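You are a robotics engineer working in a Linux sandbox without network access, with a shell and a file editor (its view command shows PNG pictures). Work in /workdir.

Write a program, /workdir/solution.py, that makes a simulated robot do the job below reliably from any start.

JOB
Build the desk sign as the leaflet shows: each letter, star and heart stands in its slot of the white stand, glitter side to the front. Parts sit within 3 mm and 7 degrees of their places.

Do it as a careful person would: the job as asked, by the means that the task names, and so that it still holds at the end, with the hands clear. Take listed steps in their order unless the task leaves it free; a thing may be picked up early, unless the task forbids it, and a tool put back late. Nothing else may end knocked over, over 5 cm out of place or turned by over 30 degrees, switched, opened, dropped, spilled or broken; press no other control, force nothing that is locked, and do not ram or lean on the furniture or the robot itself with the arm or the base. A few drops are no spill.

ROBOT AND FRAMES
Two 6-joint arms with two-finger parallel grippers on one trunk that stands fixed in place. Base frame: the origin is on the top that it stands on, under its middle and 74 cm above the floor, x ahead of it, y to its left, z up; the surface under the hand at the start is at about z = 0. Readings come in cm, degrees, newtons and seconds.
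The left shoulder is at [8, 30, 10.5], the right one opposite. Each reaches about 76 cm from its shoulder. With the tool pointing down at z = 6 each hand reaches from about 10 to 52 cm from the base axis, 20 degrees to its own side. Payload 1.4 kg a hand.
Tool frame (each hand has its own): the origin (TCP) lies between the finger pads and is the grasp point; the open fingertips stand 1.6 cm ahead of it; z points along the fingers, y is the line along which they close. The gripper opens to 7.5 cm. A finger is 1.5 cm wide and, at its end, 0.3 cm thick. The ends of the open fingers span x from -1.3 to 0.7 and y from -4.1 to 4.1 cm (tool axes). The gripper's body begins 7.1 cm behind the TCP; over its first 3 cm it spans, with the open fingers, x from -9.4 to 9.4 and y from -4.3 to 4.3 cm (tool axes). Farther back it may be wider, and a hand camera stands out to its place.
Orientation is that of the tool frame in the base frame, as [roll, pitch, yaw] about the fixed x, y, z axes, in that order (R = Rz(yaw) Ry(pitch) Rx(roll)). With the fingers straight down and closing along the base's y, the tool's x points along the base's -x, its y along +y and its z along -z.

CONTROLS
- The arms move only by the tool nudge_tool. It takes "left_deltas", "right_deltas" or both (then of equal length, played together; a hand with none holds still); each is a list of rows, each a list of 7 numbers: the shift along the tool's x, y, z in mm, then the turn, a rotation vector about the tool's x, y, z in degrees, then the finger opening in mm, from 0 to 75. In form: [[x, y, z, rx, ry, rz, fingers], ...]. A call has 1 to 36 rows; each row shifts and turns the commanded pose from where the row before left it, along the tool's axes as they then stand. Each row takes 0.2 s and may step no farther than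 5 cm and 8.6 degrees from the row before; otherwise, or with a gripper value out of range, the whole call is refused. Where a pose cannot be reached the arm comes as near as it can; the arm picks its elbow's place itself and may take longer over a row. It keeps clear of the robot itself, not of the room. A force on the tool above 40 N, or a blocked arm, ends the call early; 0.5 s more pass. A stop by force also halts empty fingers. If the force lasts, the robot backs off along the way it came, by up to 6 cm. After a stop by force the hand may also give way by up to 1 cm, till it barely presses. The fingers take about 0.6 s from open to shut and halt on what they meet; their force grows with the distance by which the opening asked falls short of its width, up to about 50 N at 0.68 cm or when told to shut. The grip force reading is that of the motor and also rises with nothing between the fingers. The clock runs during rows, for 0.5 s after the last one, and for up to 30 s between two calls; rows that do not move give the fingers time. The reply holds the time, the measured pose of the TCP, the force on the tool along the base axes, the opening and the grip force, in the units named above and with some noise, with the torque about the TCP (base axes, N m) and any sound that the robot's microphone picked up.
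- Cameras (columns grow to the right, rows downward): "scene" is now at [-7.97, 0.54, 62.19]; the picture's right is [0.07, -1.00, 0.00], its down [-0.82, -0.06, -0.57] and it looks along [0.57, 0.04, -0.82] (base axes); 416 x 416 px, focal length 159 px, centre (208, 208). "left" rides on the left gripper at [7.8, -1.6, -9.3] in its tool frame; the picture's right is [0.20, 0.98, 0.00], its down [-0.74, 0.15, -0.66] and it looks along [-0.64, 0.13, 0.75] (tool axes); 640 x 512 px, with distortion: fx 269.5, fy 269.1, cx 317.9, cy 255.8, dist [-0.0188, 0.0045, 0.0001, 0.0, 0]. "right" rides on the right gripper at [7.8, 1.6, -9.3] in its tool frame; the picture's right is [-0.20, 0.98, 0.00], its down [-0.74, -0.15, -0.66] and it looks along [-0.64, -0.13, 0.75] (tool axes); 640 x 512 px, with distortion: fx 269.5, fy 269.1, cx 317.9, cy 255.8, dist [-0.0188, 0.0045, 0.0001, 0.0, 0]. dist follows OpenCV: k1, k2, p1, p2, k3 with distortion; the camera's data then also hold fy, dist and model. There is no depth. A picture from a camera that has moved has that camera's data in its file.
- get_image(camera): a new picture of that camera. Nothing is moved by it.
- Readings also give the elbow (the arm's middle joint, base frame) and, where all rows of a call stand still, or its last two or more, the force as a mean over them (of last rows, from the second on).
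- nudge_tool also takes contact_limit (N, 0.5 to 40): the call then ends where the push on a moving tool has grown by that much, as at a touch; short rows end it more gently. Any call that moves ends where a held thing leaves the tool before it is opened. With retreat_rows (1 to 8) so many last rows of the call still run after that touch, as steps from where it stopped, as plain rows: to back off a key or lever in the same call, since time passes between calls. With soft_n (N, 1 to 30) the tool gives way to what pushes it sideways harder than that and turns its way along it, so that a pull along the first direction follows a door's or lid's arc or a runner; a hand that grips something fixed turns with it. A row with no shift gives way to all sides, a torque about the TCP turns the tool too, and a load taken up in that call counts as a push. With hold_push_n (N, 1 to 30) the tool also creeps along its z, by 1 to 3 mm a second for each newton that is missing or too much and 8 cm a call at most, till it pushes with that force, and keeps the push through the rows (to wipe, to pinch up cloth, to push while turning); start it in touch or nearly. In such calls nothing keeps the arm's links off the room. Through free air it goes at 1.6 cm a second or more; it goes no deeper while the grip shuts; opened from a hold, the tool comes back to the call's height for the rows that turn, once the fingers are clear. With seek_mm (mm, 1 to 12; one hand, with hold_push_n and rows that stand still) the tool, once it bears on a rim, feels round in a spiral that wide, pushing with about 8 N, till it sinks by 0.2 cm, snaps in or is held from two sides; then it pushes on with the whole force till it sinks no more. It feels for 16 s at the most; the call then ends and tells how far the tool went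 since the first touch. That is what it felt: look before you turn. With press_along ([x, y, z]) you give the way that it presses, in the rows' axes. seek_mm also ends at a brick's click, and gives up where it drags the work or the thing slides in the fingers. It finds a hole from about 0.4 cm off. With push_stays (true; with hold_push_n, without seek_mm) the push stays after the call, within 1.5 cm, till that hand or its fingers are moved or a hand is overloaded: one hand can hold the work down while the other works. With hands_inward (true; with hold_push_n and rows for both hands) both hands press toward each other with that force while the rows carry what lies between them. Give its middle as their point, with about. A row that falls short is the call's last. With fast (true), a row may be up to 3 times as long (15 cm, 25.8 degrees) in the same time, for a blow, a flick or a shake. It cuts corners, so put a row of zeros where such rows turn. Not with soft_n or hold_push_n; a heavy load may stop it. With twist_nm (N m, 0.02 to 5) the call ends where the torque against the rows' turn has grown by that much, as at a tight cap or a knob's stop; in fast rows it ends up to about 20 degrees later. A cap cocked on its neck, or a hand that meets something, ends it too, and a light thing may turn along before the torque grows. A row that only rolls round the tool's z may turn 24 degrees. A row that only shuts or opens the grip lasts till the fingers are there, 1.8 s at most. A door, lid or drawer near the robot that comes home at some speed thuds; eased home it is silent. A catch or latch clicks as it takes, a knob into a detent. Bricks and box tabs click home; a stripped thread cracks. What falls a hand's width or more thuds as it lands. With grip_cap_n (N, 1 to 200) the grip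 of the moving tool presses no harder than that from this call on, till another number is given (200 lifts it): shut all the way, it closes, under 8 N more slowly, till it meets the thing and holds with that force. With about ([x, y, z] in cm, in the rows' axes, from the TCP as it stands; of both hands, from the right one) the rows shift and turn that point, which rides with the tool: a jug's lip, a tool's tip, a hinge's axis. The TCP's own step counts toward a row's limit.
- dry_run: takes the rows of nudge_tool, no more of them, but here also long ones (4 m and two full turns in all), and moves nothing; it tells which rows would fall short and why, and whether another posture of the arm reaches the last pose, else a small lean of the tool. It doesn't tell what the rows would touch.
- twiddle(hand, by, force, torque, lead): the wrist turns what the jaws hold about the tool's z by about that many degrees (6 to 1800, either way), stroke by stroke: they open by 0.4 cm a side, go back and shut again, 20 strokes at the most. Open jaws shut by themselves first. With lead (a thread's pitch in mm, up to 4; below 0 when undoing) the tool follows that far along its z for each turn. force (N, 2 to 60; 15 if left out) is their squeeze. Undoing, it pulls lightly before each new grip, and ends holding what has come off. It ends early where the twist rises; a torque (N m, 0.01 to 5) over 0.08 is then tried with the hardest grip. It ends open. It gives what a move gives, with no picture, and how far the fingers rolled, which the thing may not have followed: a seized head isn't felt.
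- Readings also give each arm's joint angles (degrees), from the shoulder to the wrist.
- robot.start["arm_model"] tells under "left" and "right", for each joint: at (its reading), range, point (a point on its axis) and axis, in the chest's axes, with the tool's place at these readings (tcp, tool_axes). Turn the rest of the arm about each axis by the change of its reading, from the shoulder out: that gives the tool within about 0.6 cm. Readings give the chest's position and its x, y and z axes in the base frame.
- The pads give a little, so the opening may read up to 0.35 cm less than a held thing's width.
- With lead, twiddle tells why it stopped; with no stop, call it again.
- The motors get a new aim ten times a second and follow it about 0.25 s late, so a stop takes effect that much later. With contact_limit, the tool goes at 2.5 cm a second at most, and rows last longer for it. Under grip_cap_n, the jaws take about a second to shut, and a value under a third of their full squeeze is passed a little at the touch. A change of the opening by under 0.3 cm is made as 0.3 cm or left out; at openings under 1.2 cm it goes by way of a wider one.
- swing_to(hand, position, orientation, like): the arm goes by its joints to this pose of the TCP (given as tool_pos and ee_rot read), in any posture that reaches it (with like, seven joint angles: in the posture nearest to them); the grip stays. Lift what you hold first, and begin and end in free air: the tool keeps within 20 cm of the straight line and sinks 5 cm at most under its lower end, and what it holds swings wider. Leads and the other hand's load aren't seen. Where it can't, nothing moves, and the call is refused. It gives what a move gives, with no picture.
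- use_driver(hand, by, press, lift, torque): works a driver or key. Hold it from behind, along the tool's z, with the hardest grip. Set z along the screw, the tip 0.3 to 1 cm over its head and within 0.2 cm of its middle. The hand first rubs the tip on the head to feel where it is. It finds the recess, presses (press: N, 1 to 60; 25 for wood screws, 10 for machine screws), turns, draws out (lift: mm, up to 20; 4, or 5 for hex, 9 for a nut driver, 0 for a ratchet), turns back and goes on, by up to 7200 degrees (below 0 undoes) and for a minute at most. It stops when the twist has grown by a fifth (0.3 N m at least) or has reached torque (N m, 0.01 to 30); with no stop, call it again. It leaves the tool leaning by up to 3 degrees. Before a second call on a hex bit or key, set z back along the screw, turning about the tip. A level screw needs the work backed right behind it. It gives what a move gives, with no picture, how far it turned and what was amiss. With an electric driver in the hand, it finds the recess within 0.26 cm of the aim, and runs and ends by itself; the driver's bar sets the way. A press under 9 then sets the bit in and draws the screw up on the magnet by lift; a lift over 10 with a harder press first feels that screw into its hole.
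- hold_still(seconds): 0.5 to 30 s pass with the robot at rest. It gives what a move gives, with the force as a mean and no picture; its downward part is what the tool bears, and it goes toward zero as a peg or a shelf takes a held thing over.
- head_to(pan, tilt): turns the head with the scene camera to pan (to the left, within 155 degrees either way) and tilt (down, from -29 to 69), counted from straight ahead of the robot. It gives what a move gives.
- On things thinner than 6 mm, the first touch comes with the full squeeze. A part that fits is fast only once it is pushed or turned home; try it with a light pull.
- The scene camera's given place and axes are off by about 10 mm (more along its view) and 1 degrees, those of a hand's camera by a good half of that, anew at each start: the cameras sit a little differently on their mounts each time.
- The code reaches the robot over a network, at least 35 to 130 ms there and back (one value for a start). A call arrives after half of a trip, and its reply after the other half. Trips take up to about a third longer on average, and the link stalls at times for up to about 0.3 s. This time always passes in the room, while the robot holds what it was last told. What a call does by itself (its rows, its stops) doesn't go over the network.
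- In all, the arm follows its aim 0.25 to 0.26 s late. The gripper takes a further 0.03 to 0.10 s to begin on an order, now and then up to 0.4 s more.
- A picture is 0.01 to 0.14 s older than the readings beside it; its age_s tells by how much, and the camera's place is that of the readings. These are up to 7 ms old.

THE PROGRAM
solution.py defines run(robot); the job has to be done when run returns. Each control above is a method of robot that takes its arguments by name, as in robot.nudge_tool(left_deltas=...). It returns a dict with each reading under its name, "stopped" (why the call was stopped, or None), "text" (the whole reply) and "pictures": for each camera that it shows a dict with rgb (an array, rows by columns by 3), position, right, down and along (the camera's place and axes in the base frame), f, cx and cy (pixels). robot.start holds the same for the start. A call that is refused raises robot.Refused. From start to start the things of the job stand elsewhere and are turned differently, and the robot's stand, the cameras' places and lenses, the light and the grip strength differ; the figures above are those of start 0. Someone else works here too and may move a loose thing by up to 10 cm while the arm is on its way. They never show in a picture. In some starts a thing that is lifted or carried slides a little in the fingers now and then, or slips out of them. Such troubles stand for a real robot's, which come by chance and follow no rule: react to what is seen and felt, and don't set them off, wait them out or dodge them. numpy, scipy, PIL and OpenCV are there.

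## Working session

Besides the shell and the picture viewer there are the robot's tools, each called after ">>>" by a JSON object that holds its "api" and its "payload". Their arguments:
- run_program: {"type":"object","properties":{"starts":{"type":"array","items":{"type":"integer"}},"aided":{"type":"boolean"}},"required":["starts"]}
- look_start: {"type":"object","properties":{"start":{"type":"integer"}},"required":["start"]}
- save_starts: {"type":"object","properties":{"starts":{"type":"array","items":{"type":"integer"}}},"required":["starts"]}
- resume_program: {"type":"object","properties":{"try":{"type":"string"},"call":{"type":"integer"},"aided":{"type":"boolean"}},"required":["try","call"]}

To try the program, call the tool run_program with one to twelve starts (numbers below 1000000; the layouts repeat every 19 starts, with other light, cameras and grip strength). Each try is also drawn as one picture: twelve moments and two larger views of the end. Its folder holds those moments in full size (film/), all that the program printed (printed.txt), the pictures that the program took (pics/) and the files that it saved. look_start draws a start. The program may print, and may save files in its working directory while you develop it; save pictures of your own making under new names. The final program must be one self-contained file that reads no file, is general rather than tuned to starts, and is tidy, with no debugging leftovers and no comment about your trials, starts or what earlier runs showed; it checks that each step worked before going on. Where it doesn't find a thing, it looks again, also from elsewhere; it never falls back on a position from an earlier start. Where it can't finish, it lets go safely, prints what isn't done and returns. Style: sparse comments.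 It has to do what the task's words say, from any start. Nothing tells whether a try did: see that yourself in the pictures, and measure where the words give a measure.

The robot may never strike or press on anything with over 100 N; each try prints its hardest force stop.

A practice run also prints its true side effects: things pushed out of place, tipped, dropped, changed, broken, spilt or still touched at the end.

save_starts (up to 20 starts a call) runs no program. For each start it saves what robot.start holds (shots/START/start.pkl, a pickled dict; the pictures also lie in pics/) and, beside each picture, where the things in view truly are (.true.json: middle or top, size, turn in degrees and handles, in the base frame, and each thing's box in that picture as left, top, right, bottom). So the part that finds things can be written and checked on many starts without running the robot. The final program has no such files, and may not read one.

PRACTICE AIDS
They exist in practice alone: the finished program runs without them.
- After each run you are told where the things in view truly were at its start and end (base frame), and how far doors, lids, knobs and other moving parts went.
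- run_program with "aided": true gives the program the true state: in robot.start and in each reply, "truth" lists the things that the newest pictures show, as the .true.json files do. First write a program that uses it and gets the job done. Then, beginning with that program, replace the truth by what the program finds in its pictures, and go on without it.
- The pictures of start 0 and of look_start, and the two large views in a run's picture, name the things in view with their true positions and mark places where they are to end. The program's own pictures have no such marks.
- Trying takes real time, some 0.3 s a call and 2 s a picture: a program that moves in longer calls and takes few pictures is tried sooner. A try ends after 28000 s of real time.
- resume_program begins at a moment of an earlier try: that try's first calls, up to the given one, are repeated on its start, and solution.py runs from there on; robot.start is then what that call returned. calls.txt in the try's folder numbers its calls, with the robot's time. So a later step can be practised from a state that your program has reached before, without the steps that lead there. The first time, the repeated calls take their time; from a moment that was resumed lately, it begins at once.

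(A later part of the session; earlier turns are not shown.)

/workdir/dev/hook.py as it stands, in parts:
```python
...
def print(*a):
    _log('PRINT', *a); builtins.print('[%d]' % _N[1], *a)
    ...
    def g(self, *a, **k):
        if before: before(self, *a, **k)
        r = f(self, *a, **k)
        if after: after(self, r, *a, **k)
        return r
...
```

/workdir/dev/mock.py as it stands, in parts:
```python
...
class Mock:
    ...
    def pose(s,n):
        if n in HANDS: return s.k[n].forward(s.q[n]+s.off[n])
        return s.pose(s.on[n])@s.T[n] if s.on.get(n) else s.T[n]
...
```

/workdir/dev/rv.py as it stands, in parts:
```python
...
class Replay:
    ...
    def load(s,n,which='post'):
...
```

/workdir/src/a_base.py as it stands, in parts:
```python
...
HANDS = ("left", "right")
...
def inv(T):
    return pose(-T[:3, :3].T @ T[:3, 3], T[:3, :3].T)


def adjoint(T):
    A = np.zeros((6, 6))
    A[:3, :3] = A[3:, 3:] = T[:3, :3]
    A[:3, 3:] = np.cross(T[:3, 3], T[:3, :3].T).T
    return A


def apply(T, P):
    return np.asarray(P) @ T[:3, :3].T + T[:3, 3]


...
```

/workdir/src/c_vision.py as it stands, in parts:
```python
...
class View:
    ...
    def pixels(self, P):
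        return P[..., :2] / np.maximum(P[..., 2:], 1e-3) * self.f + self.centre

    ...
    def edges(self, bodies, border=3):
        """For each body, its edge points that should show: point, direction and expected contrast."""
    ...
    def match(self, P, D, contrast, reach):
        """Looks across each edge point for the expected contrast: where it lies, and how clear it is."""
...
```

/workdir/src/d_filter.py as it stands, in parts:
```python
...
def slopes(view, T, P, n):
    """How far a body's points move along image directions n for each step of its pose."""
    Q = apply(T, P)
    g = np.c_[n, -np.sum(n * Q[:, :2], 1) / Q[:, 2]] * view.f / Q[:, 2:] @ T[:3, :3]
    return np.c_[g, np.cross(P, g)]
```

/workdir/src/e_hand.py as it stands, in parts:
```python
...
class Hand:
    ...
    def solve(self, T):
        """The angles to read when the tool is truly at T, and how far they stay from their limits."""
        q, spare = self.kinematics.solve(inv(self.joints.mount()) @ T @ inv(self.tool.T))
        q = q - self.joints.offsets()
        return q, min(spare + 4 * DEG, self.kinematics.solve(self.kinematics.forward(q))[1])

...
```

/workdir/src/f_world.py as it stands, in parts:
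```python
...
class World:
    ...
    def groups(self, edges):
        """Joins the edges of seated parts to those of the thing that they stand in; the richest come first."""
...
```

View /workdir/z.png

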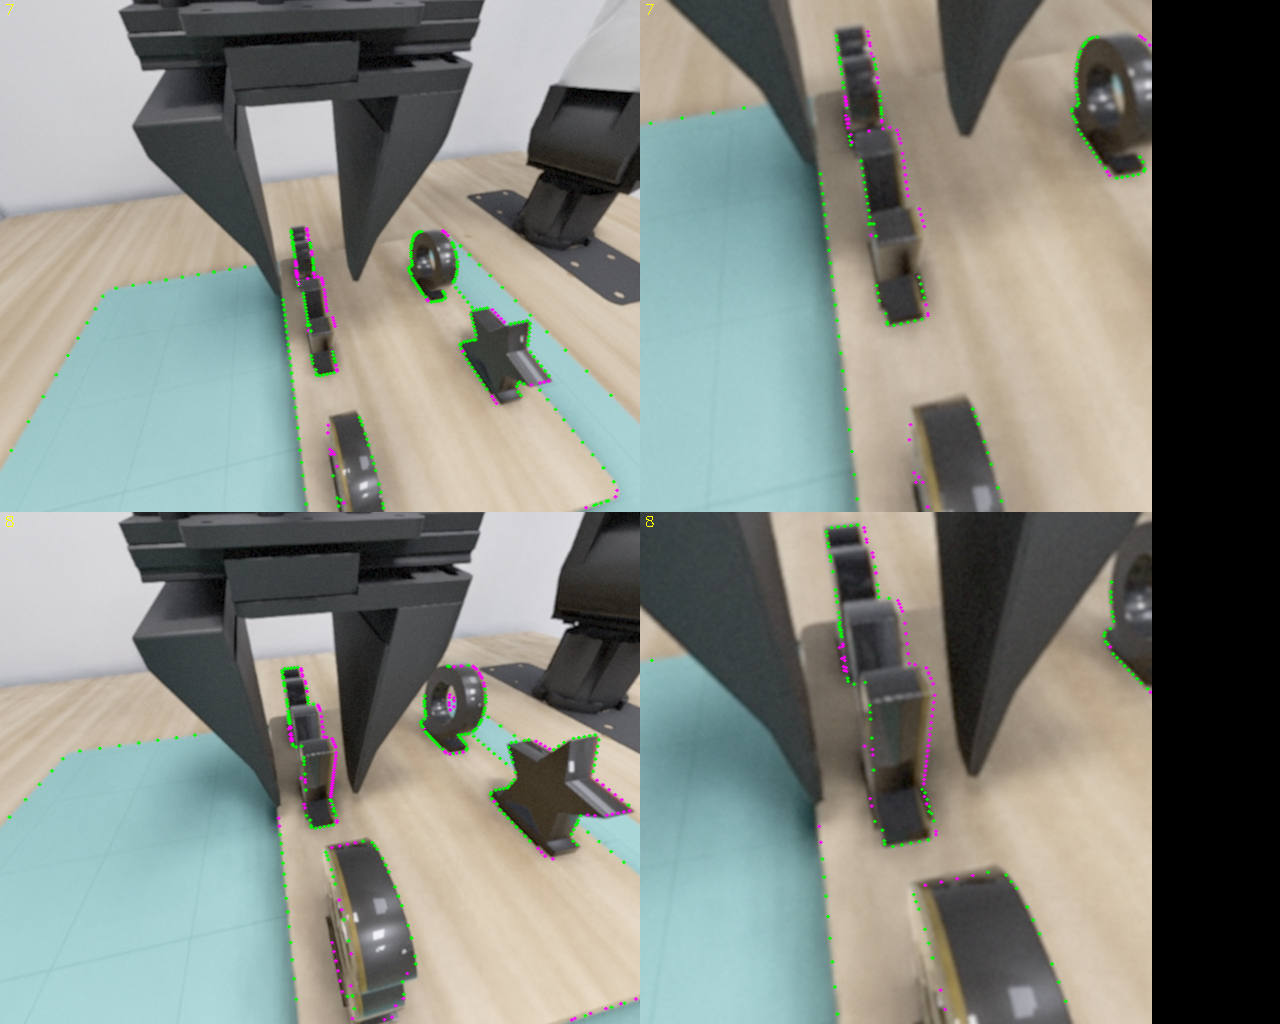

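```bash
cd /workdir/dev && cat > lens.py <<'EOF'
from rv import *
def lens_fit(run,hand,maxn=14):
    r=Replay(run);w=r.w;A=np.zeros((5,5));b=np.zeros(5);cnt=0
    for f in sorted(glob.glob(r.dir+'/v*.pkl')):
        n=int(f[-7:-4]);v=r.load(n)
        if not v.eye or v.eye.name!=hand: continue
        E=w.edges(v);G=w.groups(E);rowsA=[];res=[];W=[];k=0;blocks=[]
        G={h:e for h,e in G.items() if h in w.carriers or h is w.board}
        M=w.model.match(v,v.camera,G,3)
        for body,(u,nn,clear) in M.items():
            T=inv(v.T)@body.pose();U=v.pixels(apply(T,G[body][0]));miss=np.sum((u-U)*nn,1);x=(U-v.centre)/v.f
            wt=clear/(1+(miss/1.5)**2)**2
            S=slopes(v,T,G[body][0],nn)@adjoint(inv(T))
            L=np.c_[np.sum(x*nn,1)*v.f, x[:,0]*nn[:,0]*v.f, np.sum(x*nn,1)*v.f*np.sum(x*x,1), nn]
            rowsA.append(np.c_[L,S]);res.append(miss);W.append(wt)
        if not res: continue
        J=np.vstack(rowsA);res=np.concatenate(res);W=np.concatenate(W)
        H=J.T@(J*W[:,None])+np.diag([0]*5+[1e-3]*6);g=J.T@(W*res)
        K=H[:5,5:]@np.linalg.inv(H[5:,5:]);A+=H[:5,:5]-K@H[5:,:5];b+=g[:5]-K@g[5:];cnt+=1
        if cnt>=maxn: break
    print(run[-12:],hand,cnt,'scale%,aspect%,k1%,cx,cy',np.linalg.solve(A+1e-6*np.eye(5),b)*[100,100,100,1,1],'sd',np.sqrt(np.diag(np.linalg.inv(A+1e-6*np.eye(5))))*[100,100,100,1,1],'only scale %.2f'%(100*b[0]/A[0,0]),{k:v.pic.get(k) for k in('f','fy')})
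for run in sys.argv[1:]:
    for h in HANDS: lens_fit(run,h)
EOF
python lens.py ../runs/015_start10[1235689]; python - <<'EOF'
import pickle
for s in (101,102,103):
    d=pickle.load(open(f'/workdir/runs/015_start{s}/start.pkl','rb'))
    for c in('left','right'): print({k:v for k,v in d['pictures'][c].items() if k not in('rgb','position','right','down','along')})
EOF
```

```text
015_start101 left 3 scale%,aspect%,k1%,cx,cy [-0.04  0.25  0.09 -0.06  0.7 ] sd [0.42 0.35 0.16 0.55 2.19] only scale 0.12 {'f': 269.5, 'fy': 269.1}
015_start101 right 14 scale%,aspect%,k1%,cx,cy [-0.29  0.48 -0.28  0.43  3.29] sd [0.15 0.09 0.07 0.22 0.46] only scale -0.15 {'f': 269.5, 'fy': 269.1}
015_start102 left 4 scale%,aspect%,k1%,cx,cy [-0.15  0.14 -0.09 -0.2  -0.49] sd [0.28 0.27 0.1  0.39 1.12] only scale 0.08 {'f': 269.5, 'fy': 269.1}
015_start102 right 10 scale%,aspect%,k1%,cx,cy [-0.41  0.5  -0.13  0.32  2.37] sd [0.16 0.1  0.07 0.22 0.47] only scale -0.11 {'f': 269.5, 'fy': 269.1}
015_start103 left 14 scale%,aspect%,k1%,cx,cy [-0.3   0.37  0.    0.06  0.6 ] sd [0.11 0.08 0.03 0.21 0.42] only scale 0.02 {'f': 269.5, 'fy': 269.1}
015_start103 right 14 scale%,aspect%,k1%,cx,cy [-0.09  0.1  -0.05  0.1   0.48] sd [0.13 0.11 0.09 0.28 0.57] only scale -0.02 {'f': 269.5, 'fy': 269.1}
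015_start105 left 14 scale%,aspect%,k1%,cx,cy [-0.16  0.22 -0.02  0.42  1.59] sd [0.12 0.09 0.09 0.21 0.52] only scale -0.13 {'f': 269.5, 'fy': 269.1}
015_start105 right 14 scale%,aspect%,k1%,cx,cy [-0.01  0.05 -0.08  0.26  0.66] sd [0.12 0.09 0.08 0.24 0.5 ] only scale -0.03 {'f': 269.5, 'fy': 269.1}
015_start106 left 14 scale%,aspect%,k1%,cx,cy [-0.23  0.34 -0.13  0.1   2.17] sd [0.12 0.1  0.05 0.21 0.5 ] only scale -0.11 {'f': 269.5, 'fy': 269.1}
015_start106 right 14 scale%,aspect%,k1%,cx,cy [-0.39  0.46 -0.23  0.41  1.36] sd [0.14 0.11 0.09 0.27 0.56] only scale -0.07 {'f': 269.5, 'fy': 269.1}
015_start108 left 14 scale%,aspect%,k1%,cx,cy [-0.33  0.24 -0.1   0.15  0.99] sd [0.14 0.1  0.09 0.27 0.57] only scale -0.10 {'f': 269.5, 'fy': 269.1}
015_start108 right 14 scale%,aspect%,k1%,cx,cy [ 0.05 -0.08 -0.06 -0.13 -0.33] sd [0.2  0.14 0.07 0.23 0.78] only scale 0.04 {'f': 269.5, 'fy': 269.1}
015_start109 left 14 scale%,aspect%,k1%,cx,cy [ 0.06  0.1  -0.06  0.15  1.56] sd [0.11 0.08 0.07 0.24 0.48] only scale 0.02 {'f': 269.5, 'fy': 269.1}
015_start109 right 14 scale%,aspect%,k1%,cx,cy [-0.02 -0.01 -0.08  0.28  0.67] sd [0.12 0.09 0.09 0.25 0.49] only scale -0.06 {'f': 269.5, 'fy': 269.1}
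{'f': 269.5, 'cx': 317.9, 'cy': 255.8, 'fy': 269.1, 'dist': array([-0.0188,  0.0045,  0.0001,  0.    ,  0.    ]), 'model': 'radial', 'age_s': 0.033}
{'f': 269.5, 'cx': 317.9, 'cy': 255.8, 'fy': 269.1, 'dist': array([-0.0188,  0.0045,  0.0001,  0.    ,  0.    ]), 'model': 'radial', 'age_s': 0.035}
{'f': 269.5, 'cx': 317.9, 'cy': 255.8, 'fy': 269.1, 'dist': array([-0.0188,  0.0045,  0.0001,  0.    ,  0.    ]), 'model': 'radial', 'age_s': 0.038}
{'f': 269.5, 'cx': 317.9, 'cy': 255.8, 'fy': 269.1, 'dist': array([-0.0188,  0.0045,  0.0001,  0.    ,  0.    ]), 'model': 'radial', 'age_s': 0.036}
{'f': 269.5, 'cx': 317.9, 'cy': 255.8, 'fy': 269.1, 'dist': array([-0.0188,  0.0045,  0.0001,  0.    ,  0.    ]), 'model': 'radial', 'age_s': 0.034}
{'f': 269.5, 'cx': 317.9, 'cy': 255.8, 'fy': 269.1, 'dist': array([-0.0188,  0.0045,  0.0001,  0.    ,  0.    ]), 'model': 'radial', 'age_s': 0.036}
```

```bash
cd /workdir && grep -v "^ \[" runs/015_start103/log.txt | awk '/PICK O/{f=1} f' | grep -v settled | sed 's/cmd-read.*F / F/; s/boa:[0-9./]* //; s/hol:[0-9./]* //g; s/  */ /g' | head -90 | cut -c1-170
```

```text
[68] PICK O right 1 15 from 19 t=178
[70] v021 right sta:155/0.98 
[72] v022 right sta:162/0.99 
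[75] v023 right sta:43/1.00 
[77] v024 right O:13/0.74 | grip d [ 0.09 0.08 0.13 -0.18] sd [0.36 0.26 0.49] 
[79] v025 right O:11/0.84 | grip d [ 0.01 0.33 0.01 -0.01] sd [0.5 0.34 0.65] true [-1.11 1.16 0.13] tilt 0/1
[79] PLACE O 2 0
[81] v026 right sta:112/0.98 O:16/0.91 | grip d [-0.17 0.06 0.05 0.16] sd [0.4 0.34 0.6 ] true [ 0.13 0.56 -1.25] tilt 0/0
[83] v027 right sta:107/0.98 O:11/0.86 | grip d [ 0. 0.06 -0.02 0.03] sd [0.42 0.35 0.61] true [-0.4 0.71 -0.96] tilt 1/1
[84] foot [-0.66 -1.03 14.1 -0.38 -0.32 0.2 ] F[2.5, 2.7, 1.2] w 1.15
[85] foot [ 0.81 -0.35 15.61 0.11 -0.08 -0.09] F[2.5, 2.8, 1.7] w 1.15
[86] foot [-0.16 0.83 20.14 0.21 0.23 -0.18] F[0.5, 2.0, 0.9] w 1.15
[87] foot [ 0.11 -0.5 16.33 -0.17 0.22 -0.05] F[2.0, 2.2, 1.5] w 1.15
[88] foot [-0.48 0.6 12.33 0.5 1.03 -0.1 ] F[1.6, 1.9, 4.9] w 1.15
[90] v028 right sta:106/0.97 O:10/0.92 | grip d [-0.03 0.08 -0.04 0.01] sd [0.69 0.45 0.98] true [ 0.11 -0.21 -0.19] tilt 1/1
[92] foot [ 0.59 0.23 18.81 0.4 0.2 0.19] F[0.3, 0.7, 0.7] w 1.15
[93] foot [ 0.22 0.65 12.29 0.69 0.62 0.13] F[2.4, 2.5, 7.9] w 1.15
[94] foot [ 0.98 -0.02 20.62 0.41 0.31 0.2 ] F[-1.6, -1.5, -2.0] w 1.15
[95] v029 right sta:106/0.96 O:9/0.92 | grip d [-0.02 0.08 -0.1 0.04] sd [0.86 0.52 1.25] true [ 0.04 0.42 -0.73] tilt 0/1
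[96] foot [ 1.03 -0.08 15.49 -0.06 0.04 -0.08] F[0.6, 2.0, 1.1] w 1.15
[97] foot [ 0.72 -0.29 15.51 -0.05 -0.16 0.2 ] F[1.6, 1.1, 0.7] w 1.15
[98] foot [ 0.13 0.13 12.06 0.34 0.45 0.22] F[1.6, 3.3, 6.2] w 1.15
[99] foot [ 0.98 -0.7 21.82 0.15 0.15 0.16] F[-3.2, -2.1, -1.8] w 1.15
[100] v030 right sta:104/0.97 O:10/0.77 | grip d [ 0. 0.04 -0.11 0.03] sd [0.99 0.57 1.45] true [ 0.2 0.71 -0.64] tilt 0/0
[100] INSPECT False
[102] v031 left sta:146/0.89 O:38/0.97 | grip d [-0.64 0.13 0.65 -0.17] sd [0.42 0.41 0.44] true [ 0.89 0.71 -1.3 ] tilt 0/1
[103] v032 right sta:106/0.97 O:12/1.00 | grip d [ 0.02 0.07 -0.05 -0.02] sd [0.38 0.38 0.43] true [ 1.14 0.41 -1.44] tilt 0/1
[106] v033 right sta:108/0.98 O:10/0.83 | grip d [-0.01 -0. -0.06 0.01] sd [0.4 0.38 0.45] true [ 0.88 0.35 -1.17] tilt 1/1
[107] foot [-0.09 0.25 18.89 0.15 0.09 -0.18] F[0.4, 1.3, 0.5] w 1.15
[108] foot [ 0.01 0.12 12.43 0.54 0.6 -0.17] F[1.8, 2.3, 7.2] w 1.15
[109] foot [ 0.71 -0.49 18.99 0.15 0.1 -0.18] F[-2.8, -2.5, -1.5] w 1.15
[110] v034 right sta:103/0.97 O:10/0.91 | grip d [-0.06 -0.02 -0.1 0.1 ] sd [0.69 0.48 0.91] true [ 0.34 0.27 -1.16] tilt 1/0
[111] foot [ 0.17 0.17 17.81 0.25 -0.03 -0.14] F[1.5, 0.3, 1.5] w 1.15
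[112] foot [-0.46 0.41 12.27 0.64 0.48 -0.13] F[1.3, 2.3, 6.2] w 1.15
[113] foot [ 0.28 0.5 21.28 0.26 0.08 -0.14] F[-3.0, -2.0, -1.6] w 1.15
[114] v035 right sta:108/0.98 O:11/1.00 | grip d [ 0.21 0. -0.17 -0.14] sd [0.83 0.55 1.16] true [ 0.81 -0.14 -1.12] tilt 1/0
[115] foot [-0.56 0.22 19.21 0.11 0.22 -0.05] F[0.0, -1.0, 1.2] w 1.15
[116] foot [-0.16 -0.19 16.96 0.21 0.04 0.01] F[0.3, 0.0, 1.8] w 1.15
[117] foot [-0.69 0.01 12.41 0.21 0.25 -0.08] F[1.6, 2.8, 6.8] w 1.15
[118] foot [ 0.52 -0.52 20.22 0.12 0.05 -0.07] F[-3.0, -1.5, -1.5] w 1.15
[119] v036 right sta:104/0.98 O:9/1.00 | grip d [-0.15 -0.06 -0.2 0.25] sd [0.94 0.59 1.37] true [ 0.92 0.67 -0. ] tilt 1/0
[119] INSPECT False
[121] v037 left sta:148/0.90 !O:29/0.25 | grip d [ 0.01 -0. -0. 0.02] sd [6.6 4.04 8.12] true [ 0.9 0.67 -0. ] tilt 1/0
[123] v038 left sta:154/0.91 O:37/1.00 | grip d [ 0.07 0.07 0.45 -0.39] sd [0.41 0.41 0.43] true [ 1.02 0.64 -0.47] tilt 1/0
[124] v039 right sta:104/0.97 O:11/0.85 | grip d [-0.04 -0.12 -0.02 0.04] sd [0.37 0.38 0.42] true [ 0.27 0.31 -0.75] tilt 1/0
[127] v040 right sta:109/0.98 O:12/0.94 | grip d [ 0.01 -0.04 -0.05 0.01] sd [0.38 0.38 0.44] true [ 0.75 0.52 -0.43] tilt 1/0
[128] foot [-0.01 0.19 16.58 -0.18 -0.04 -0.05] F[0.5, 0.4, 1.4] w 1.15
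[129] foot [-0.63 0.29 12.24 0.2 0.47 -0.03] F[1.8, 1.8, 7.2] w 1.15
[130] foot [ 1.08 -0.41 19.82 -0.18 -0.04 -0.05] F[-2.8, -2.6, -1.9] w 1.15
[131] v041 right sta:105/0.97 O:10/1.00 | grip d [-0.12 -0.02 -0.11 0.14] sd [0.68 0.48 0.9 ] true [ 0.59 0.68 -0.92] tilt 1/0
[132] foot [ 0.76 -0.5 16.5 -0.3 -0.01 0.12] F[-0.3, 1.1, 2.3] w 1.15
[133] foot [-0.46 0.15 12.18 -0. 0.3 0.15] F[1.9, 2.5, 7.1] w 1.15
[134] foot [ 0.9 -0.89 20.14 -0.29 0. 0.12] F[-2.2, -2.5, -1.7] w 1.15
[135] v042 right sta:105/0.98 O:9/0.92 | grip d [-0.11 0.02 -0.16 0.18] sd [0.85 0.54 1.18] true [ 0.26 0.4 -0.29] tilt 1/0
[135] PRINT Looking again: the O didn't go into its slot.
[135] SURVEY [np.False_, np.False_, np.False_]
[138] v043 scene sta:230/1.00 O:12/0.92 | grip d [0.01 0. 0.01 0.02] sd [0.82 0.54 1.15] true [ 0.26 -0.35 -0.4 ] tilt 51/52
[138] PLACE O 2 0
[140] v044 right sta:111/0.98 O:14/0.95 | grip d [ 0.01 0.04 -0.16 0.02] sd [0.55 0.48 0.93] true [ 0.23 0.33 -0.85] tilt 1/0
[142] v045 right sta:108/0.98 O:9/0.92 | grip d [-0.12 0.04 -0.12 0.15] sd [0.55 0.48 0.92] true [ 0.96 0.08 -0.34] tilt 2/1
[143] foot [-0.16 -1.2 12.27 -0.27 -0.17 -0.06] F[1.4, 2.9, 1.3] w 1.15
[144] foot [-0.02 0.91 20.69 -0.05 0.01 0.34] F[1.4, 1.9, 0.8] w 1.15
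[145] foot [ 0.36 -0.36 15.38 -0.07 -0.35 0.15] F[2.1, 2.4, 0.9] w 1.15
[146] foot [-0.5 0.35 11.82 0.51 0.36 0.13] F[1.9, 2.7, 4.8] w 1.15
[148] v046 right sta:107/0.98 O:12/0.94 | grip d [-0. -0. -0.13 0.04] sd [0.77 0.55 1.18] true [ 1.06 0.17 -0.02] tilt 1/0
[149] foot [-0.11 0.86 20.47 0.47 0.49 -0.02] F[0.9, 1.5, 1.2] w 1.15
[150] foot [-0.13 0.16 21.33 0.28 0.52 -0.17] F[1.3, 1.8, 1.6] w 1.15
[151] foot [-0.46 -0.34 19.71 0.01 0.4 0.09] F[0.7, 0.5, 1.4] w 1.15
[152] foot [-0.6 0.09 11.5 0.3 0.81 0.13] F[2.1, 2.7, 7.2] w 1.15
[153] foot [ 0.46 -1.01 21.64 0.01 0.51 0.1 ] F[-2.3, -3.5, -2.2] w 1.15
[154] v047 right sta:106/0.98 O:10/0.92 | grip d [-0.18 -0.02 -0.16 0.25] sd [0.91 0.59 1.4 ] true [ 0.37 -0.16 0.24] tilt 1/1
[155] foot [ 0.35 -1.12 18.42 0.11 0.07 -0.09] F[-0.8, 1.8, 2.1] w 1.15
[156] foot [ 0.75 0.29 18.09 0.32 0.07 0.06] F[0.6, 1.1, 1.0] w 1.15
[157] foot [ 0.18 0.77 11.61 0.42 0.37 0.05] F[1.9, 1.7, 7.0] w 1.15
[158] foot [ 1.24 -0.13 19.27 0.23 0.07 -0.02] F[-3.6, -2.6, -2.5] w 1.15
[159] v048 right sta:106/0.98 O:10/0.92 | grip d [-0.19 0.03 -0.11 0.22] sd [1. 0.62 1.56] true [ 1.07 0.42 -0.26] tilt 1/0
[159] INSPECT False
[161] v049 left sta:192/0.92 O:35/1.00 | grip d [ 0.41 0.06 1.11 -0.76] sd [0.42 0.41 0.44] true [ 1.01 0.47 -0.37] tilt 1/1
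[162] v050 right sta:108/0.95 O:11/0.77 | grip d [-0.04 0.02 -0.07 0.02] sd [0.39 0.38 0.43] true [ 0.26 0.21 -0.51] tilt 1/1
[165] v051 right sta:111/0.98 O:12/0.92 | grip d [-0.01 -0.07 -0.05 0.02] sd [0.4 0.38 0.45] true [ 0.31 0.15 -1.34] tilt 1/0
[166] foot [ 0.41 0.62 16.31 0.13 -0.15 -0.12] F[-0.2, 0.6, 1.0] w 1.15
[167] foot [ 0.56 0.26 15.67 -0.14 0.03 0.17] F[0.9, 0.9, 0.9] w 1.15
[168] foot [-1.18 1.99 10.72 0.44 0.74 0.25] F[1.5, 0.4, 2.0] w 1.15
[169] foot [ 0.94 0.49 21.59 -0.04 0.03 0.24] F[-1.7, -2.0, -2.7] w 1.15
[170] v052 right sta:106/0.99 O:11/0.93 | grip d [ 0.08 -0.06 -0.13 -0.02] sd [0.67 0.48 0.89] true [ 0.29 0.35 -0.57] tilt 1/0
[171] foot [ 1.35 -1.89 13.63 -0.28 -0.38 -0.05] F[0.3, 3.0, 1.2] w 1.15
[172] foot [-0.4 -0.44 16.63 0.01 0.01 0.19] F[1.0, 2.0, 2.2] w 1.15
[173] foot [ 0.69 -0.47 16.67 -0.19 -0.06 -0.16] F[0.0, 2.7, 1.0] w 1.15
[174] foot [ 0.39 -0.5 16.15 0.38 0.75 -0.18] F[1.2, 2.2, 6.4] w 1.15
[175] foot [ 1.55 -1. 19.66 0.1 0.34 -0.22] F[-2.0, -2.9, -1.8] w 1.15
```

```bash
cd /workdir && f(){ grep -v "^ \[" runs/015_start$1/log.txt | awk -v a=$2 -v b=$3 '{n=substr($1,2)+0} n>=a&&n<=b' | grep -v settled | sed 's/cmd-read.*F / F/; s/boa:[0-9./]* //; s/hol:[0-9./]* //g; s/  */ /g' | cut -c1-170; }; f 103 468 560; echo; f 107 432 467
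```

```text
[468] foot [ 0.26 -0.15 16.74 -0.08 0.14 -0.25] F[1.0, 0.5, 1.4] w 1.15
[469] foot [-0.97 0.37 7.05 0.11 0.55 -0.18] F[-0.4, -0.2, 0.9] w 1.15
[470] foot [-0.65 0.4 5.71 0.21 0.65 -0.2 ] F[-0.1, 2.2, 7.6] w 1.15
[471] foot [-1. 0.36 5.58 0.4 0.96 -0.23] F[1.2, 0.1, 11.3] w 1.15
[471] !! None [ 0.21 -1.83 -2.16 2.99 0.33 0.47] []
[472] foot [ 1.25 -0.35 11.25 -0.08 0.26 -0.24] F[-1.2, -1.6, -0.9] w 1.15
[473] v145 right sta:53/0.72 S:19/0.86 | grip d [ 1.27 -0.01 -0.34 -1.16] sd [0.62 0.47 0.94] true [ 6.62 -1.07 6.57] tilt 1/1
[473] PRINT Looking again: the S didn't go into its slot.
[473] SURVEY [np.False_, np.False_, np.False_]
[476] v146 scene sta:145/0.98 !S:26/0.27 | grip d [ 0. -0. 0. -0.] sd [0.62 0.47 0.94] true [ 7.25 -2.94 5.54] tilt 52/53
[476] PLACE S 7 0
[478] v147 right sta:64/0.93 S:17/0.85 | grip d [ 0.45 0.05 -0.21 -0.4 ] sd [0.53 0.45 0.83] true [ 6.1 -0.72 5.99] tilt 1/1
[480] v148 right sta:61/0.84 S:16/0.92 | grip d [ 0.06 -0.01 -0. 0.11] sd [0.54 0.45 0.81] true [ 6.62 -0.95 5.73] tilt 1/1
[481] foot [-0.59 -0.45 18.27 0.11 -0.04 0.26] F[0.3, 0.7, 0.9] w 1.15
[482] foot [ 0.91 -0.04 15.51 -0.2 0.01 -0.31] F[1.0, 1.3, 0.9] w 1.15
[483] foot [-0.53 0.22 17.37 -0. 0.12 -0.12] F[-0.3, 0.5, 1.7] w 1.15
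[484] foot [-0.66 0.45 6.13 0.19 0.42 -0.06] F[-0.6, 0.2, 0.9] w 1.15
[485] foot [-1.05 0.73 5.39 0.28 0.53 -0.08] F[0.9, 1.8, 8.1] w 1.15
[486] foot [-1.34 0.73 5.32 0.66 1.13 -0.06] F[-0.6, 0.1, 11.7] w 1.15
[486] !! None [ 0.24 -2.17 -1.79 2.59 0.46 0.46] []
[487] foot [ 0.45 -0.1 10.89 0.09 0.23 -0.13] F[-1.7, -3.2, -0.7] w 1.15
[488] v149 right sta:55/0.82 S:14/0.76 | grip d [ 0.15 -0.23 -0. -0.03] sd [0.6 0.51 0.92] true [ 6.5 -0.55 5.68] tilt 1/0
[489] foot [ 0.16 0.33 16.75 -0.08 0.15 -0.11] F[0.6, 1.0, 1.9] w 1.15
[490] foot [-0.17 -0.51 16.93 -0.18 0.08 0.21] F[-0.6, 0.4, 0.8] w 1.15
[491] foot [-1.15 0.27 6.08 0.02 0.4 0.17] F[0.4, 0.3, 1.1] w 1.15
[492] foot [-1.07 0.51 5.57 0.02 0.4 0.17] F[-0.1, 2.2, 9.5] w 1.15
[493] foot [-1.47 0.52 5.5 0.4 1.01 0.19] F[1.0, 1.9, 10.9] w 1.15
[493] !! None [ 0.16 -1.92 -2.13 2.89 0.22 0.26] []
[494] foot [ 1.22 -0.65 11.19 -0.16 0.21 0.21] F[-2.1, -3.4, -0.1] w 1.15
[495] v150 right sta:53/0.76 S:16/0.90 | grip d [ 0.24 0. 0.11 -0.24] sd [0.65 0.55 0.97] true [ 6.21 -0.7 6.24] tilt 1/0
[496] foot [ 1.77 -0.52 15.83 -0.21 -0.19 0.04] F[0.2, 1.4, 1.5] w 1.15
[497] foot [ 1.08 -0.39 15.36 -0.04 -0.11 0.07] F[0.9, 2.0, 1.1] w 1.15
[498] foot [-0.4 0.61 7.98 0.25 0.31 0. ] F[-0.4, 0.4, 1.7] w 1.15
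[499] foot [0.04 0.18 5.87 0.26 0.32 0. ] F[2.2, 1.2, 7.6] w 1.15
[500] foot [-0.25 0.4 5.8 0.64 0.94 0.02] F[-0.5, 1.1, 11.3] w 1.15
[500] !! None [ 0.16 -1.98 -2.18 3.14 0.35 0.32] []
[501] foot [ 1.53 -0.18 11.48 0.17 0.24 0.02] F[-2.5, -1.9, -0.8] w 1.15
[502] v151 right sta:53/0.72 S:20/0.83 | grip d [ 0.15 -0.05 0.17 -0.11] sd [0.64 0.58 0.95] true [ 5.82 -0.56 5.65] tilt 1/0
[502] INSPECT False
[504] v152 left sta:106/0.93 S:46/0.42 | grip d [-4.34 0.02 1.75 0.21] sd [0.57 0.44 0.83] true [10. -0.59 3.95] tilt 1/0
[506] v153 left sta:107/0.94 S:47/0.44 | grip d [ 0.05 -0.01 0.02 0.08] sd [0.48 0.39 0.6 ] true [ 9.87 -0.59 3.95] tilt 1/0
[508] v154 left sta:110/0.95 S:47/0.47 | grip d [ 0.03 -0.07 0.05 -0.12] sd [0.44 0.37 0.49] true [ 9.9 -0.58 3.88] tilt 1/0
[509] v155 right sta:56/0.72 S:11/0.45 | grip d [ 0.09 0.2 -0.11 -0.04] sd [0.38 0.31 0.49] true [10.11 -1.11 3.75] tilt 1/0
[512] v156 right sta:62/0.78 S:7/0.43 | grip d [ 0.03 0.06 -0.01 -0.01] sd [0.4 0.32 0.51] true [10.58 -1.1 4.47] tilt 1/1
[513] foot [ 0.56 -0.51 14.66 -0.01 -0.27 -0.01] F[0.6, 2.6, 1.0] w 1.15
[514] foot [-0.46 -0.4 16.63 0.16 -0.22 -0.06] F[1.2, 2.5, -0.1] w 1.15
[515] foot [-1.86 1.41 8.45 0.26 0.38 -0.15] F[0.5, -0.4, 1.7] w 1.15
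[516] foot [-1.74 1.25 7.65 0.55 0.88 -0.11] F[-0.3, 1.0, 8.0] w 1.15
[517] foot [-2.14 1.32 7.59 0.73 1.29 -0.15] F[0.2, 0.2, 14.0] w 1.15
[517] !! None [ 0.19 -2.28 -2.58 3.63 0.42 0.46] []
[518] foot [ 0.39 -0.21 8.77 0.17 0.56 0.09] F[-0.9, -2.6, -1.2] w 1.15
[519] v157 right sta:57/0.63 S:10/0.58 | grip d [ 0.03 0.33 0.02 -0.08] sd [0.71 0.45 0.95] true [ 9.83 -0.53 3.82] tilt 1/1
[520] foot [ 0.52 -1.11 18.43 0.07 0.2 -0.01] F[0.3, 0.9, 1.0] w 1.15
[521] foot [-1.4 0.99 7.74 0.37 0.72 0.03] F[0.3, 0.9, 3.5] w 1.15
[522] foot [-1.68 1.08 7.63 0.57 1.04 -0.01] F[0.9, 1.2, 10.6] w 1.15
[523] foot [-1.91 1.17 7.73 1.04 1.85 -0.02] F[-1.2, 0.3, 12.5] w 1.15
[523] !! None [ 0.21 -2.74 -2.08 3.13 0.42 0.34] []
[524] foot [ 0.43 0.05 8.01 0.38 0.76 -0.08] F[-2.0, -2.5, -1.0] w 1.15
[525] v158 right sta:60/0.56 S:11/0.44 | grip d [ 0.01 0.14 0.05 -0.05] sd [0.91 0.53 1.25] true [10.06 -1.04 4.4 ] tilt 2/1
[526] foot [ 0.07 -1.16 17.62 0.03 0.52 0.07] F[0.5, 1.1, 1.4] w 1.15
[527] foot [ 0.63 0.75 19.2 0.2 0.4 -0.12] F[-0.8, 0.5, -0.1] w 1.15
[528] foot [ 0.76 -0.54 18.79 0.1 0.32 0.28] F[0.1, 0.0, 0.0] w 1.15
[529] foot [0.96 0.1 7.67 0.11 0.32 0.28] F[0.6, 1.8, 5.2] w 1.15
[530] foot [0.51 0.07 7.55 0.3 0.63 0.24] F[0.3, 0.6, 10.2] w 1.15
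[530] !! None [ 0.19 -1.4 -2.21 2.98 0.35 0.09] []
[531] foot [0.25 0.37 7.82 0.68 1.24 0.26] F[-0.5, 0.1, 14.8] w 1.15
[531] !! None [ 0.14 -2.63 -2.79 4.09 0.31 0.05] []
[532] foot [ 2.37 -0.89 8. 0.3 0.64 0.24] F[-2.2, -3.0, -0.6] w 1.15
[533] v159 right sta:57/0.55 S:10/0.49 | grip d [-0.07 0.2 0.04 0.02] sd [1.06 0.6 1.47] true [ 9.69 -0.3 4.32] tilt 2/1
[533] INSPECT False
[535] v160 left sta:102/0.96 S:33/0.47 | grip d [ 3.45 -0.04 -7.13 3.99] sd [0.8 0.44 0.8 ] true [ 3.42 -0.25 11.85] tilt 2/4
[537] v161 left sta:104/0.96 S:28/0.45 | grip d [ 0.54 0.03 -0.05 -0.45] sd [0.65 0.38 0.66] true [ 3.18 -0.22 11.88] tilt 2/4
[539] v162 left sta:104/0.96 !S:27/0.38 | grip d [ 0.06 0. -0.02 -0.01] sd [0.64 0.38 0.66] true [ 3.11 -0.22 11.91] tilt 2/4
[540] v163 right sta:54/0.65 S:17/0.42 | grip d [-0.12 0.15 0.06 -0.07] sd [0.5 0.31 0.66] true [ 3.6 -0.38 11.85] tilt 2/4
[541] PRINT Looking again: no free path for the right hand.
[541] SURVEY [np.False_, np.False_, np.False_]
[544] v164 scene sta:144/0.99 !S:26/0.35 | grip d [-0. 0. -0. 0.] sd [0.5 0.31 0.66] true [ 5.54 -2.51 8.07] tilt 52/55
[544] PLACE S 7 0
[546] v165 right sta:59/0.90 S:12/0.94 | grip d [-0.15 -0.21 0.06 0.1 ] sd [0.38 0.31 0.57] true [ 4.41 -0.5 7.39] tilt 1/4
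[548] v166 right sta:62/0.89 S:12/0.94 | grip d [-0.01 -0.1 0.02 0. ] sd [0.4 0.32 0.57] true [ 5.46 -1.1 7.92] tilt 3/0
[549] foot [-0.81 0.25 19.24 0.12 0.29 0.15] F[0.4, 0.0, 1.3] w 1.15
[550] foot [-0.41 -0.29 16.58 0.31 0.01 0.03] F[0.2, 0.7, 1.5] w 1.15
[551] foot [0.02 0.29 4.91 0.41 0.02 0.01] F[-0.4, 0.8, 0.3] w 1.15
[552] foot [-0.07 0.3 4.45 0.41 0.11 0.02] F[1.4, 2.0, 7.3] w 1.15
[553] foot [-0.38 0.06 4.2 0.31 0.61 -0.03] F[0.4, 1.9, 10.1] w 1.15
[554] foot [ 1.17 -0.85 -7.84 -0.17 0.29 0.06] F[1.1, 0.2, 1.1] w 2.25
[556] v167 right sta:54/0.83 
[556] seated [ 0.41 0.26 -0.18 0.01 0.2 -4.91]
[556] PICK A left 0 15 from 13 t=1488
[559] v168 left sta:34/0.74 !S:22/0.32 

[432] v149 left sta:36/0.93 A:13/0.93 | grip d [-0.4 -0.08 -0.85 0.41] sd [1.72 1.65 4.3 ] true [1.18 0.6 5.24] tilt 4/2
[433] foot [-0.21 1.12 16.45 -0.06 -0.26 -0.1 ] F[-0.6, 1.0, 0.0] w 1.14
[434] foot [ 0.5 0.3 17. -0.13 0.2 0.23] F[-0.2, 0.8, 1.5] w 1.14
[435] foot [0.7 0.25 7.13 0.08 0.2 0.17] F[0.3, 1.8, 3.9] w 1.14
[436] foot [ 1.13 0.44 6.82 0.29 -0.11 0.3 ] F[0.0, 2.0, 10.8] w 1.14
[436] !! None [ 0.02 -1.66 -2.02 2.93 0.31 -0.03] []
[437] foot [ 1.73 0.94 6.52 0.79 -0.51 0.39] F[-1.7, 4.1, 19.4] w 1.14
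[437] !! None [ 0.09 -2.87 -2.84 4.37 0.55 -0.06] []
[438] foot [ 0.18 -2.13 7.55 -0.09 -0.02 0.35] F[-2.6, 0.7, -1.7] w 1.14
[439] v150 left sta:28/0.91 A:15/0.94 | grip d [-0.81 -0.17 -1.23 1.12] sd [1.55 1.49 4.01] true [0.71 0.89 6.18] tilt 6/1
[440] foot [-0.04 -0.76 15.82 -0.24 -0.17 -0.17] F[1.5, 0.2, -0.6] w 1.14
[441] foot [ 0.01 0.83 17.47 0.06 0.1 -0.2 ] F[0.7, 0.9, 0.9] w 1.14
[442] foot [-0.59 -1.07 16.32 -0.13 -0.12 -0.15] F[0.0, 0.7, 0.9] w 1.14
[443] foot [-0.99 -0.5 17. -0.03 0.06 0.28] F[-0.1, 0.5, 0.9] w 1.14
[444] foot [-0.23 1.02 6.22 0.37 -0.04 0.35] F[-0.8, 0.5, 2.4] w 1.14
[445] foot [ 0.27 0.84 5.62 0.37 -0.04 0.25] F[0.3, 1.7, 9.2] w 1.14
[446] foot [ 0.87 1.06 5.28 0.67 -0.84 0.5 ] F[0.9, 3.5, 15.0] w 1.14
[446] !! None [ 0.49 -2.21 -2.37 3.47 0.95 0.26] []
[447] foot [-0.22 -1.95 11.21 -0.22 -0.15 0.34] F[-0.9, -0.8, 0.2] w 1.14
[448] v151 left sta:30/0.95 A:17/0.95 | grip d [-0.56 -0.17 -1.16 0.59] sd [1.43 1.31 3.77] true [1.6 0.43 7.58] tilt 7/1
[448] INSPECT False
[450] v152 right sta:89/0.96 !A:38/0.28 | grip d [-0. -0. 0. 0.] sd [6.69 4.21 8.84] true [1.59 0.44 7.58] tilt 7/1
[452] v153 right sta:89/0.96 !A:27/0.39 | grip d [-0. -0. -0. 0.] sd [6.69 4.21 8.84] true [1.6 0.44 7.57] tilt 7/1
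[454] v154 right sta:90/0.96 !A:37/0.32 | grip d [-0. -0. 0. 0.] sd [6.69 4.21 8.84] true [1.59 1.44 8.57] tilt 7/1
[455] v155 left sta:30/0.96 A:16/0.95 | grip d [-0.52 -0.21 -2.43 -0.26] sd [2.08 1.8 5.55] true [ 2.18 1.14 10.67] tilt 7/1
[458] v156 left sta:45/0.91 A:15/0.94 | grip d [-0.11 -0.04 0.01 0.34] sd [1.81 1.47 4.87] true [1.61 1.08 9.74] tilt 6/1
[459] foot [ 0.31 -0.83 15.79 -0.41 -0.06 0.31] F[1.1, 0.3, 0.7] w 1.14
[460] foot [ 0. 1.44 18.06 0.08 0.11 0.11] F[0.7, 0.3, 2.0] w 1.14
[461] foot [ 0.29 -0.17 15.31 -0. -0.13 0.08] F[0.4, 0.2, 1.2] w 1.14
[462] foot [ 0.97 1.32 7.53 0.59 -0.22 0.11] F[-0.6, 1.0, 1.6] w 1.14
[463] foot [ 0.67 1.14 2.14 0.3 -0.24 0.24] F[0.0, 1.2, 5.7] w 1.14
[464] foot [ 1.06 1.11 1.94 0.5 -0.33 0.18] F[0.3, 1.7, 8.0] w 1.14
[465] foot [ 1.04 1.31 2.43 0.5 -0.43 0.18] F[0.0, -0.4, 0.5] w 2.24
[467] v157 left sta:42/0.88 !A:36/0.29 
[467] PRINT Looking again: the A isn't in its slot.
[467] PRINT real 1225 cpu 65 {'survey': 6, 'pick': 17, 'land': 26, 'inspect': 6}
```

```bash
cd /workdir && cat > dev/lg.sh <<'EOF'
#!/bin/bash
grep -v "^ \[" /workdir/runs/*$1/log.txt | awk -v a=$2 -v b=$3 '{n=substr($1,2)+0} n>=a&&n<=b' | grep -v "settled${4:+\|$4}" | sed 's/cmd-read.*F / F/; s/boa:[0-9./]* //; s/ hol:[0-9./]*//g; s/  */ /g' | cut -c1-170
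EOF
chmod +x dev/lg.sh; dev/lg.sh 015_start103 385 440; echo; dev/lg.sh 015_start107 385 431
```

```text
[385] foot [ 0.23 -0.72 0.65 -0.24 -0.1 0.12] F[0.0, 0.2, 3.8] w 1.15
[386] foot [ 1.08 0.02 -1.52 -0.05 -0.2 0.07] F[1.0, 1.2, 1.7] w 2.15
[388] v120 left sta:61/0.88 !red:56/0.28 
[388] seated [-0.23 0.28 -0.07 0.73 -0.25 0.03]
[388] PICK S right 1 15 from 15 t=1100
[391] v121 right sta:4/0.15 
[393] v122 right sta:4/0.28 
[396] v123 right sta:8/0.17 
[398] v124 right sta:9/0.44 S:17/0.68 | grip d [ 0.91 0.22 -0.1 0.4 ] sd [0.39 0.25 0.47] 
[400] v125 right sta:7/0.62 S:14/0.89 | grip d [ 0.11 -0.16 -0.07 0.11] sd [0.42 0.31 0.55] true [ 1.23 -0.05 0.55] tilt 1/1
[400] PLACE S 7 0
[403] v126 right sta:72/0.87 S:17/0.91 | grip d [ 0.03 0. -0.01 -0.02] sd [0.36 0.32 0.5 ] true [ 0.53 -0.13 -0.26] tilt 1/1
[405] v127 right sta:59/0.81 S:14/1.00 | grip d [-0.04 0.01 -0.05 0.03] sd [0.38 0.31 0.5 ] true [ 1.08 -0.45 0.34] tilt 1/1
[406] foot [-0.75 -0.14 18.6 -0.03 0.27 0.14] F[0.3, 0.0, 0.7] w 1.15
[407] foot [-0.51 0.47 16.68 0.34 0.12 -0.11] F[0.1, 0.0, 1.1] w 1.15
[408] foot [-0.19 0.26 11.41 0.34 0.23 -0.1 ] F[1.4, 2.0, 8.0] w 1.15
[409] foot [ 2.55 -1.57 17.11 -0.03 -0.48 -0.03] F[-0.1, -1.9, -1.3] w 1.15
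[410] v128 right sta:57/0.73 S:17/0.82 | grip d [-0.01 0.13 -0.06 -0.13] sd [0.53 0.42 0.78] true [ 1.63 -0.51 0.78] tilt 1/1
[411] foot [ 1.25 -0.61 15.78 -0.09 -0.18 0.05] F[0.6, 1.4, 0.7] w 1.15
[412] foot [ 1.2 0.07 16.14 0.01 -0.15 0.04] F[0.2, -0.3, 0.3] w 1.15
[413] foot [-0.83 -0.14 18.48 0. -0.04 0.15] F[-0.1, 0.5, 0.2] w 1.15
[414] foot [-0.06 -0.88 17.1 -0.19 -0.13 0.1 ] F[0.8, 1.1, 0.4] w 1.15
[415] foot [-0.65 0.38 11.45 0. 0.17 0.07] F[1.8, 1.7, 6.0] w 1.15
[416] foot [ 1.46 -0.95 17.37 -0.38 -0.43 0.04] F[-1.4, -1.9, -1.7] w 1.15
[417] v129 right sta:53/0.79 S:17/0.81 | grip d [-0.38 0.06 -0.13 0.28] sd [0.76 0.49 1.09] true [ 2.08 -0.35 0.24] tilt 1/0
[418] foot [ 0.34 -0.23 15.41 -0.07 0.11 0.15] F[-0.2, 0.9, 0.8] w 1.15
[419] foot [-0.62 0.34 10.81 0.03 0.32 0.14] F[1.5, 2.2, 5.9] w 1.15
[420] foot [ 2.29 -1.2 19.75 -0.54 -0.47 0.04] F[-0.9, -1.8, -2.1] w 1.15
[421] v130 right sta:54/0.87 S:17/0.78 | grip d [-0.46 0.06 -0.17 0.44] sd [0.88 0.54 1.3 ] true [2.17 0.21 1.26] tilt 1/0
[421] INSPECT False
[423] v131 left sta:105/0.96 S:38/0.52 | grip d [-6.63 -0.02 -4.82 9.44] sd [0.7 0.45 1.32] true [1.99 0.25 6.87] tilt 1/9
[425] v132 left sta:108/0.95 S:38/0.47 | grip d [ 0.03 -0.04 -0.08 0.03] sd [0.55 0.38 0.9 ] true [1.93 0.29 6.93] tilt 1/9
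[427] v133 left sta:109/0.95 S:38/0.46 | grip d [-0.06 -0.01 0. -0.07] sd [0.51 0.36 0.77] true [2.02 0.3 6.9 ] tilt 1/9
[428] v134 right sta:55/0.82 S:12/0.46 | grip d [ 0.27 0.39 -0.15 -0.02] sd [0.45 0.32 0.76] true [ 2.22 -0.17 6.52] tilt 1/9
[431] v135 right sta:58/0.79 S:9/0.44 | grip d [ 0.09 0.07 -0.04 0. ] sd [0.46 0.33 0.77] true [ 2.59 -0.22 6.5 ] tilt 9/1
[432] foot [-0.12 0.45 17.84 0.05 0.19 -0.15] F[-0.1, 0.8, 0.9] w 1.15
[433] foot [-0.37 0.6 6.43 0.04 0.19 -0.15] F[1.1, 1.7, 4.6] w 1.15
[434] foot [-0.58 0.53 6.14 0.33 0.69 -0.15] F[0.9, 1.7, 8.0] w 1.15
[435] foot [-1.03 0.47 5.98 0.52 0.99 -0.15] F[0.4, 2.9, 12.2] w 1.15
[435] !! None [ 0.29 -2.07 -2.37 3.1 0.41 0.42] []
[436] foot [ 0.92 -0.36 11.59 0.12 0.37 -0.14] F[-2.4, -3.2, -0.8] w 1.15
[437] v136 right sta:54/0.83 S:18/0.59 | grip d [ 0.72 0.09 -0.23 -0.52] sd [0.45 0.41 0.8 ] true [ 1.84 -0.59 7.39] tilt 10/0
[438] foot [ 0.32 -0.28 17.82 -0.13 0.11 0.21] F[-0.6, 0.2, 1.3] w 1.15
[439] foot [-0.4 0.6 5.81 -0.04 0.31 0.21] F[-0.6, 1.9, 6.3] w 1.15
[440] foot [-0.49 0.58 5.66 0.06 0.41 0.21] F[1.8, 2.2, 8.6] w 1.15

[385] foot [-0.66 -0.83 15.51 -0.13 0.32 0.26] F[1.7, 0.6, 1.9] w 1.1
[386] foot [-0.43 0.69 17.49 0.08 0.14 0.05] F[0.1, 0.6, 1.0] w 1.1
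[387] foot [-0.27 0.03 15.17 0.38 0.04 -0. ] F[1.5, -0.9, 12.0] w 1.1
[387] !! None [ 0.08 -1.15 -2.26 2.89 0.26 0.21] []
[388] foot [-1.2 -2.26 16.54 -0.21 0.24 0.12] F[-1.7, 1.2, -0.7] w 1.1
[389] v132 left sta:42/0.89 S:9/0.44 | grip d [ 0.12 -0.09 0.03 -0.13] sd [0.74 0.49 1.1 ] true [-1.75 -0.37 -3.61] tilt 2/0
[390] foot [ 0.12 -0.12 17.26 0.15 -0.22 -0.16] F[0.8, 0.0, 1.4] w 1.1
[391] foot [ 1.37 -0.25 5.32 0.24 -0.52 -0.18] F[-0.1, -0.3, 1.0] w 1.1
[392] foot [ 1.46 -0.15 3.92 0.24 -0.52 -0.18] F[1.2, -0.5, 9.9] w 1.1
[393] foot [ 1.55 -0.2 3.82 0.33 -0.51 -0.2 ] F[0.8, 0.5, 13.2] w 1.1
[393] !! None [ 0.15 -1.44 -2.45 3.22 0.73 0.49] []
[394] foot [ 1.02 -0.37 4.31 0.23 -0.62 -0.09] F[0.3, 0.5, -0.1] w 2.2
[394] !! None [ 0.36 -1.48 -2.53 3.38 0.85 0.6 ] []
[396] v133 left sta:33/0.81 
[396] seated [-0.02 0.02 -0.26 -0.48 -0.07 -1.12]
[396] PICK A left 1 -5 from 18 t=1013
[398] v134 left 
[400] v135 left 
[403] v136 left 
[405] v137 left A:17/0.54 | grip d [ 0.08 0.06 0.07 -0.05] sd [0.31 0.27 0.44] 
[407] v138 left A:17/0.60 | grip d [ 0.13 -0.42 0.06 -0.19] sd [0.36 0.34 0.53] true [ 0.17 1.53 -0.77] tilt 2/2
[407] PLACE A 8 0
[409] v139 left sta:65/0.89 A:16/0.59 | grip d [ 0.06 -0.09 -0. -0.12] sd [0.33 0.35 0.49] true [-0.86 0.56 -1.11] tilt 2/1
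[411] v140 left sta:38/0.90 A:8/0.38 | grip d [-0. 0.02 -0.01 -0. ] sd [0.35 0.36 0.51] true [-0.12 -0.32 -0.48] tilt 1/0
[411] INSPECT True
[413] v141 right sta:103/0.93 A:25/0.59 | grip d [-0.8 0.06 -0.31 1.64] sd [0.45 0.46 0.73] true [-0.12 -0.31 -0.15] tilt 1/2
[414] v142 left sta:38/0.87 A:12/0.50 | grip d [ 0.06 -0.22 -0.01 -0.19] sd [0.37 0.42 0.67] true [-0.9 0.5 0.11] tilt 1/1
[417] v143 left sta:38/0.92 !A:12/0.33 | grip d [-0. -0. 0.02 -0. ] sd [0.4 0.43 0.69] true [-0.73 0. -0.46] tilt 1/1
[418] foot [-0.59 0.28 17.03 0.27 0.03 -0.05] F[0.3, 1.3, 1.1] w 1.14
[419] foot [ 0.01 0.55 18.04 0.09 0.09 0.17] F[-0.1, 1.3, 1.2] w 1.14
[420] foot [ 0.61 1.15 11.67 0.2 0.09 0.18] F[-0.3, 1.9, 8.9] w 1.14
[421] foot [-0.54 -2.55 16.28 -0.79 0.37 0.2 ] F[-1.4, 0.2, -1.3] w 1.14
[422] v144 left sta:32/0.85 A:15/0.54 | grip d [ 0.08 -0.07 0.03 -0.22] sd [0.53 0.52 0.99] true [-1.07 0.18 -0.73] tilt 1/1
[422] INSPECT True
[424] v145 right sta:93/0.96 !A:38/0.32 | grip d [0.01 0. 0.04 0.01] sd [6.56 4.03 8.06] true [-0.12 0.15 0.25] tilt 1/1
[426] v146 right sta:94/0.97 !A:38/0.33 | grip d [0.01 0. 0.02 0. ] sd [6.56 4.03 8.06] true [-0.13 0.16 0.24] tilt 1/1
[428] v147 right sta:93/0.96 !A:34/0.31 | grip d [0. 0. 0.01 0. ] sd [6.56 4.03 8.06] true [-0.12 1.16 0.25] tilt 1/1
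[429] v148 left sta:28/0.88 A:14/0.94 | grip d [-3.52 0.05 -4.42 4.32] sd [1.94 1.85 4.77] true [0.77 0.59 4.12] tilt 1/5
```

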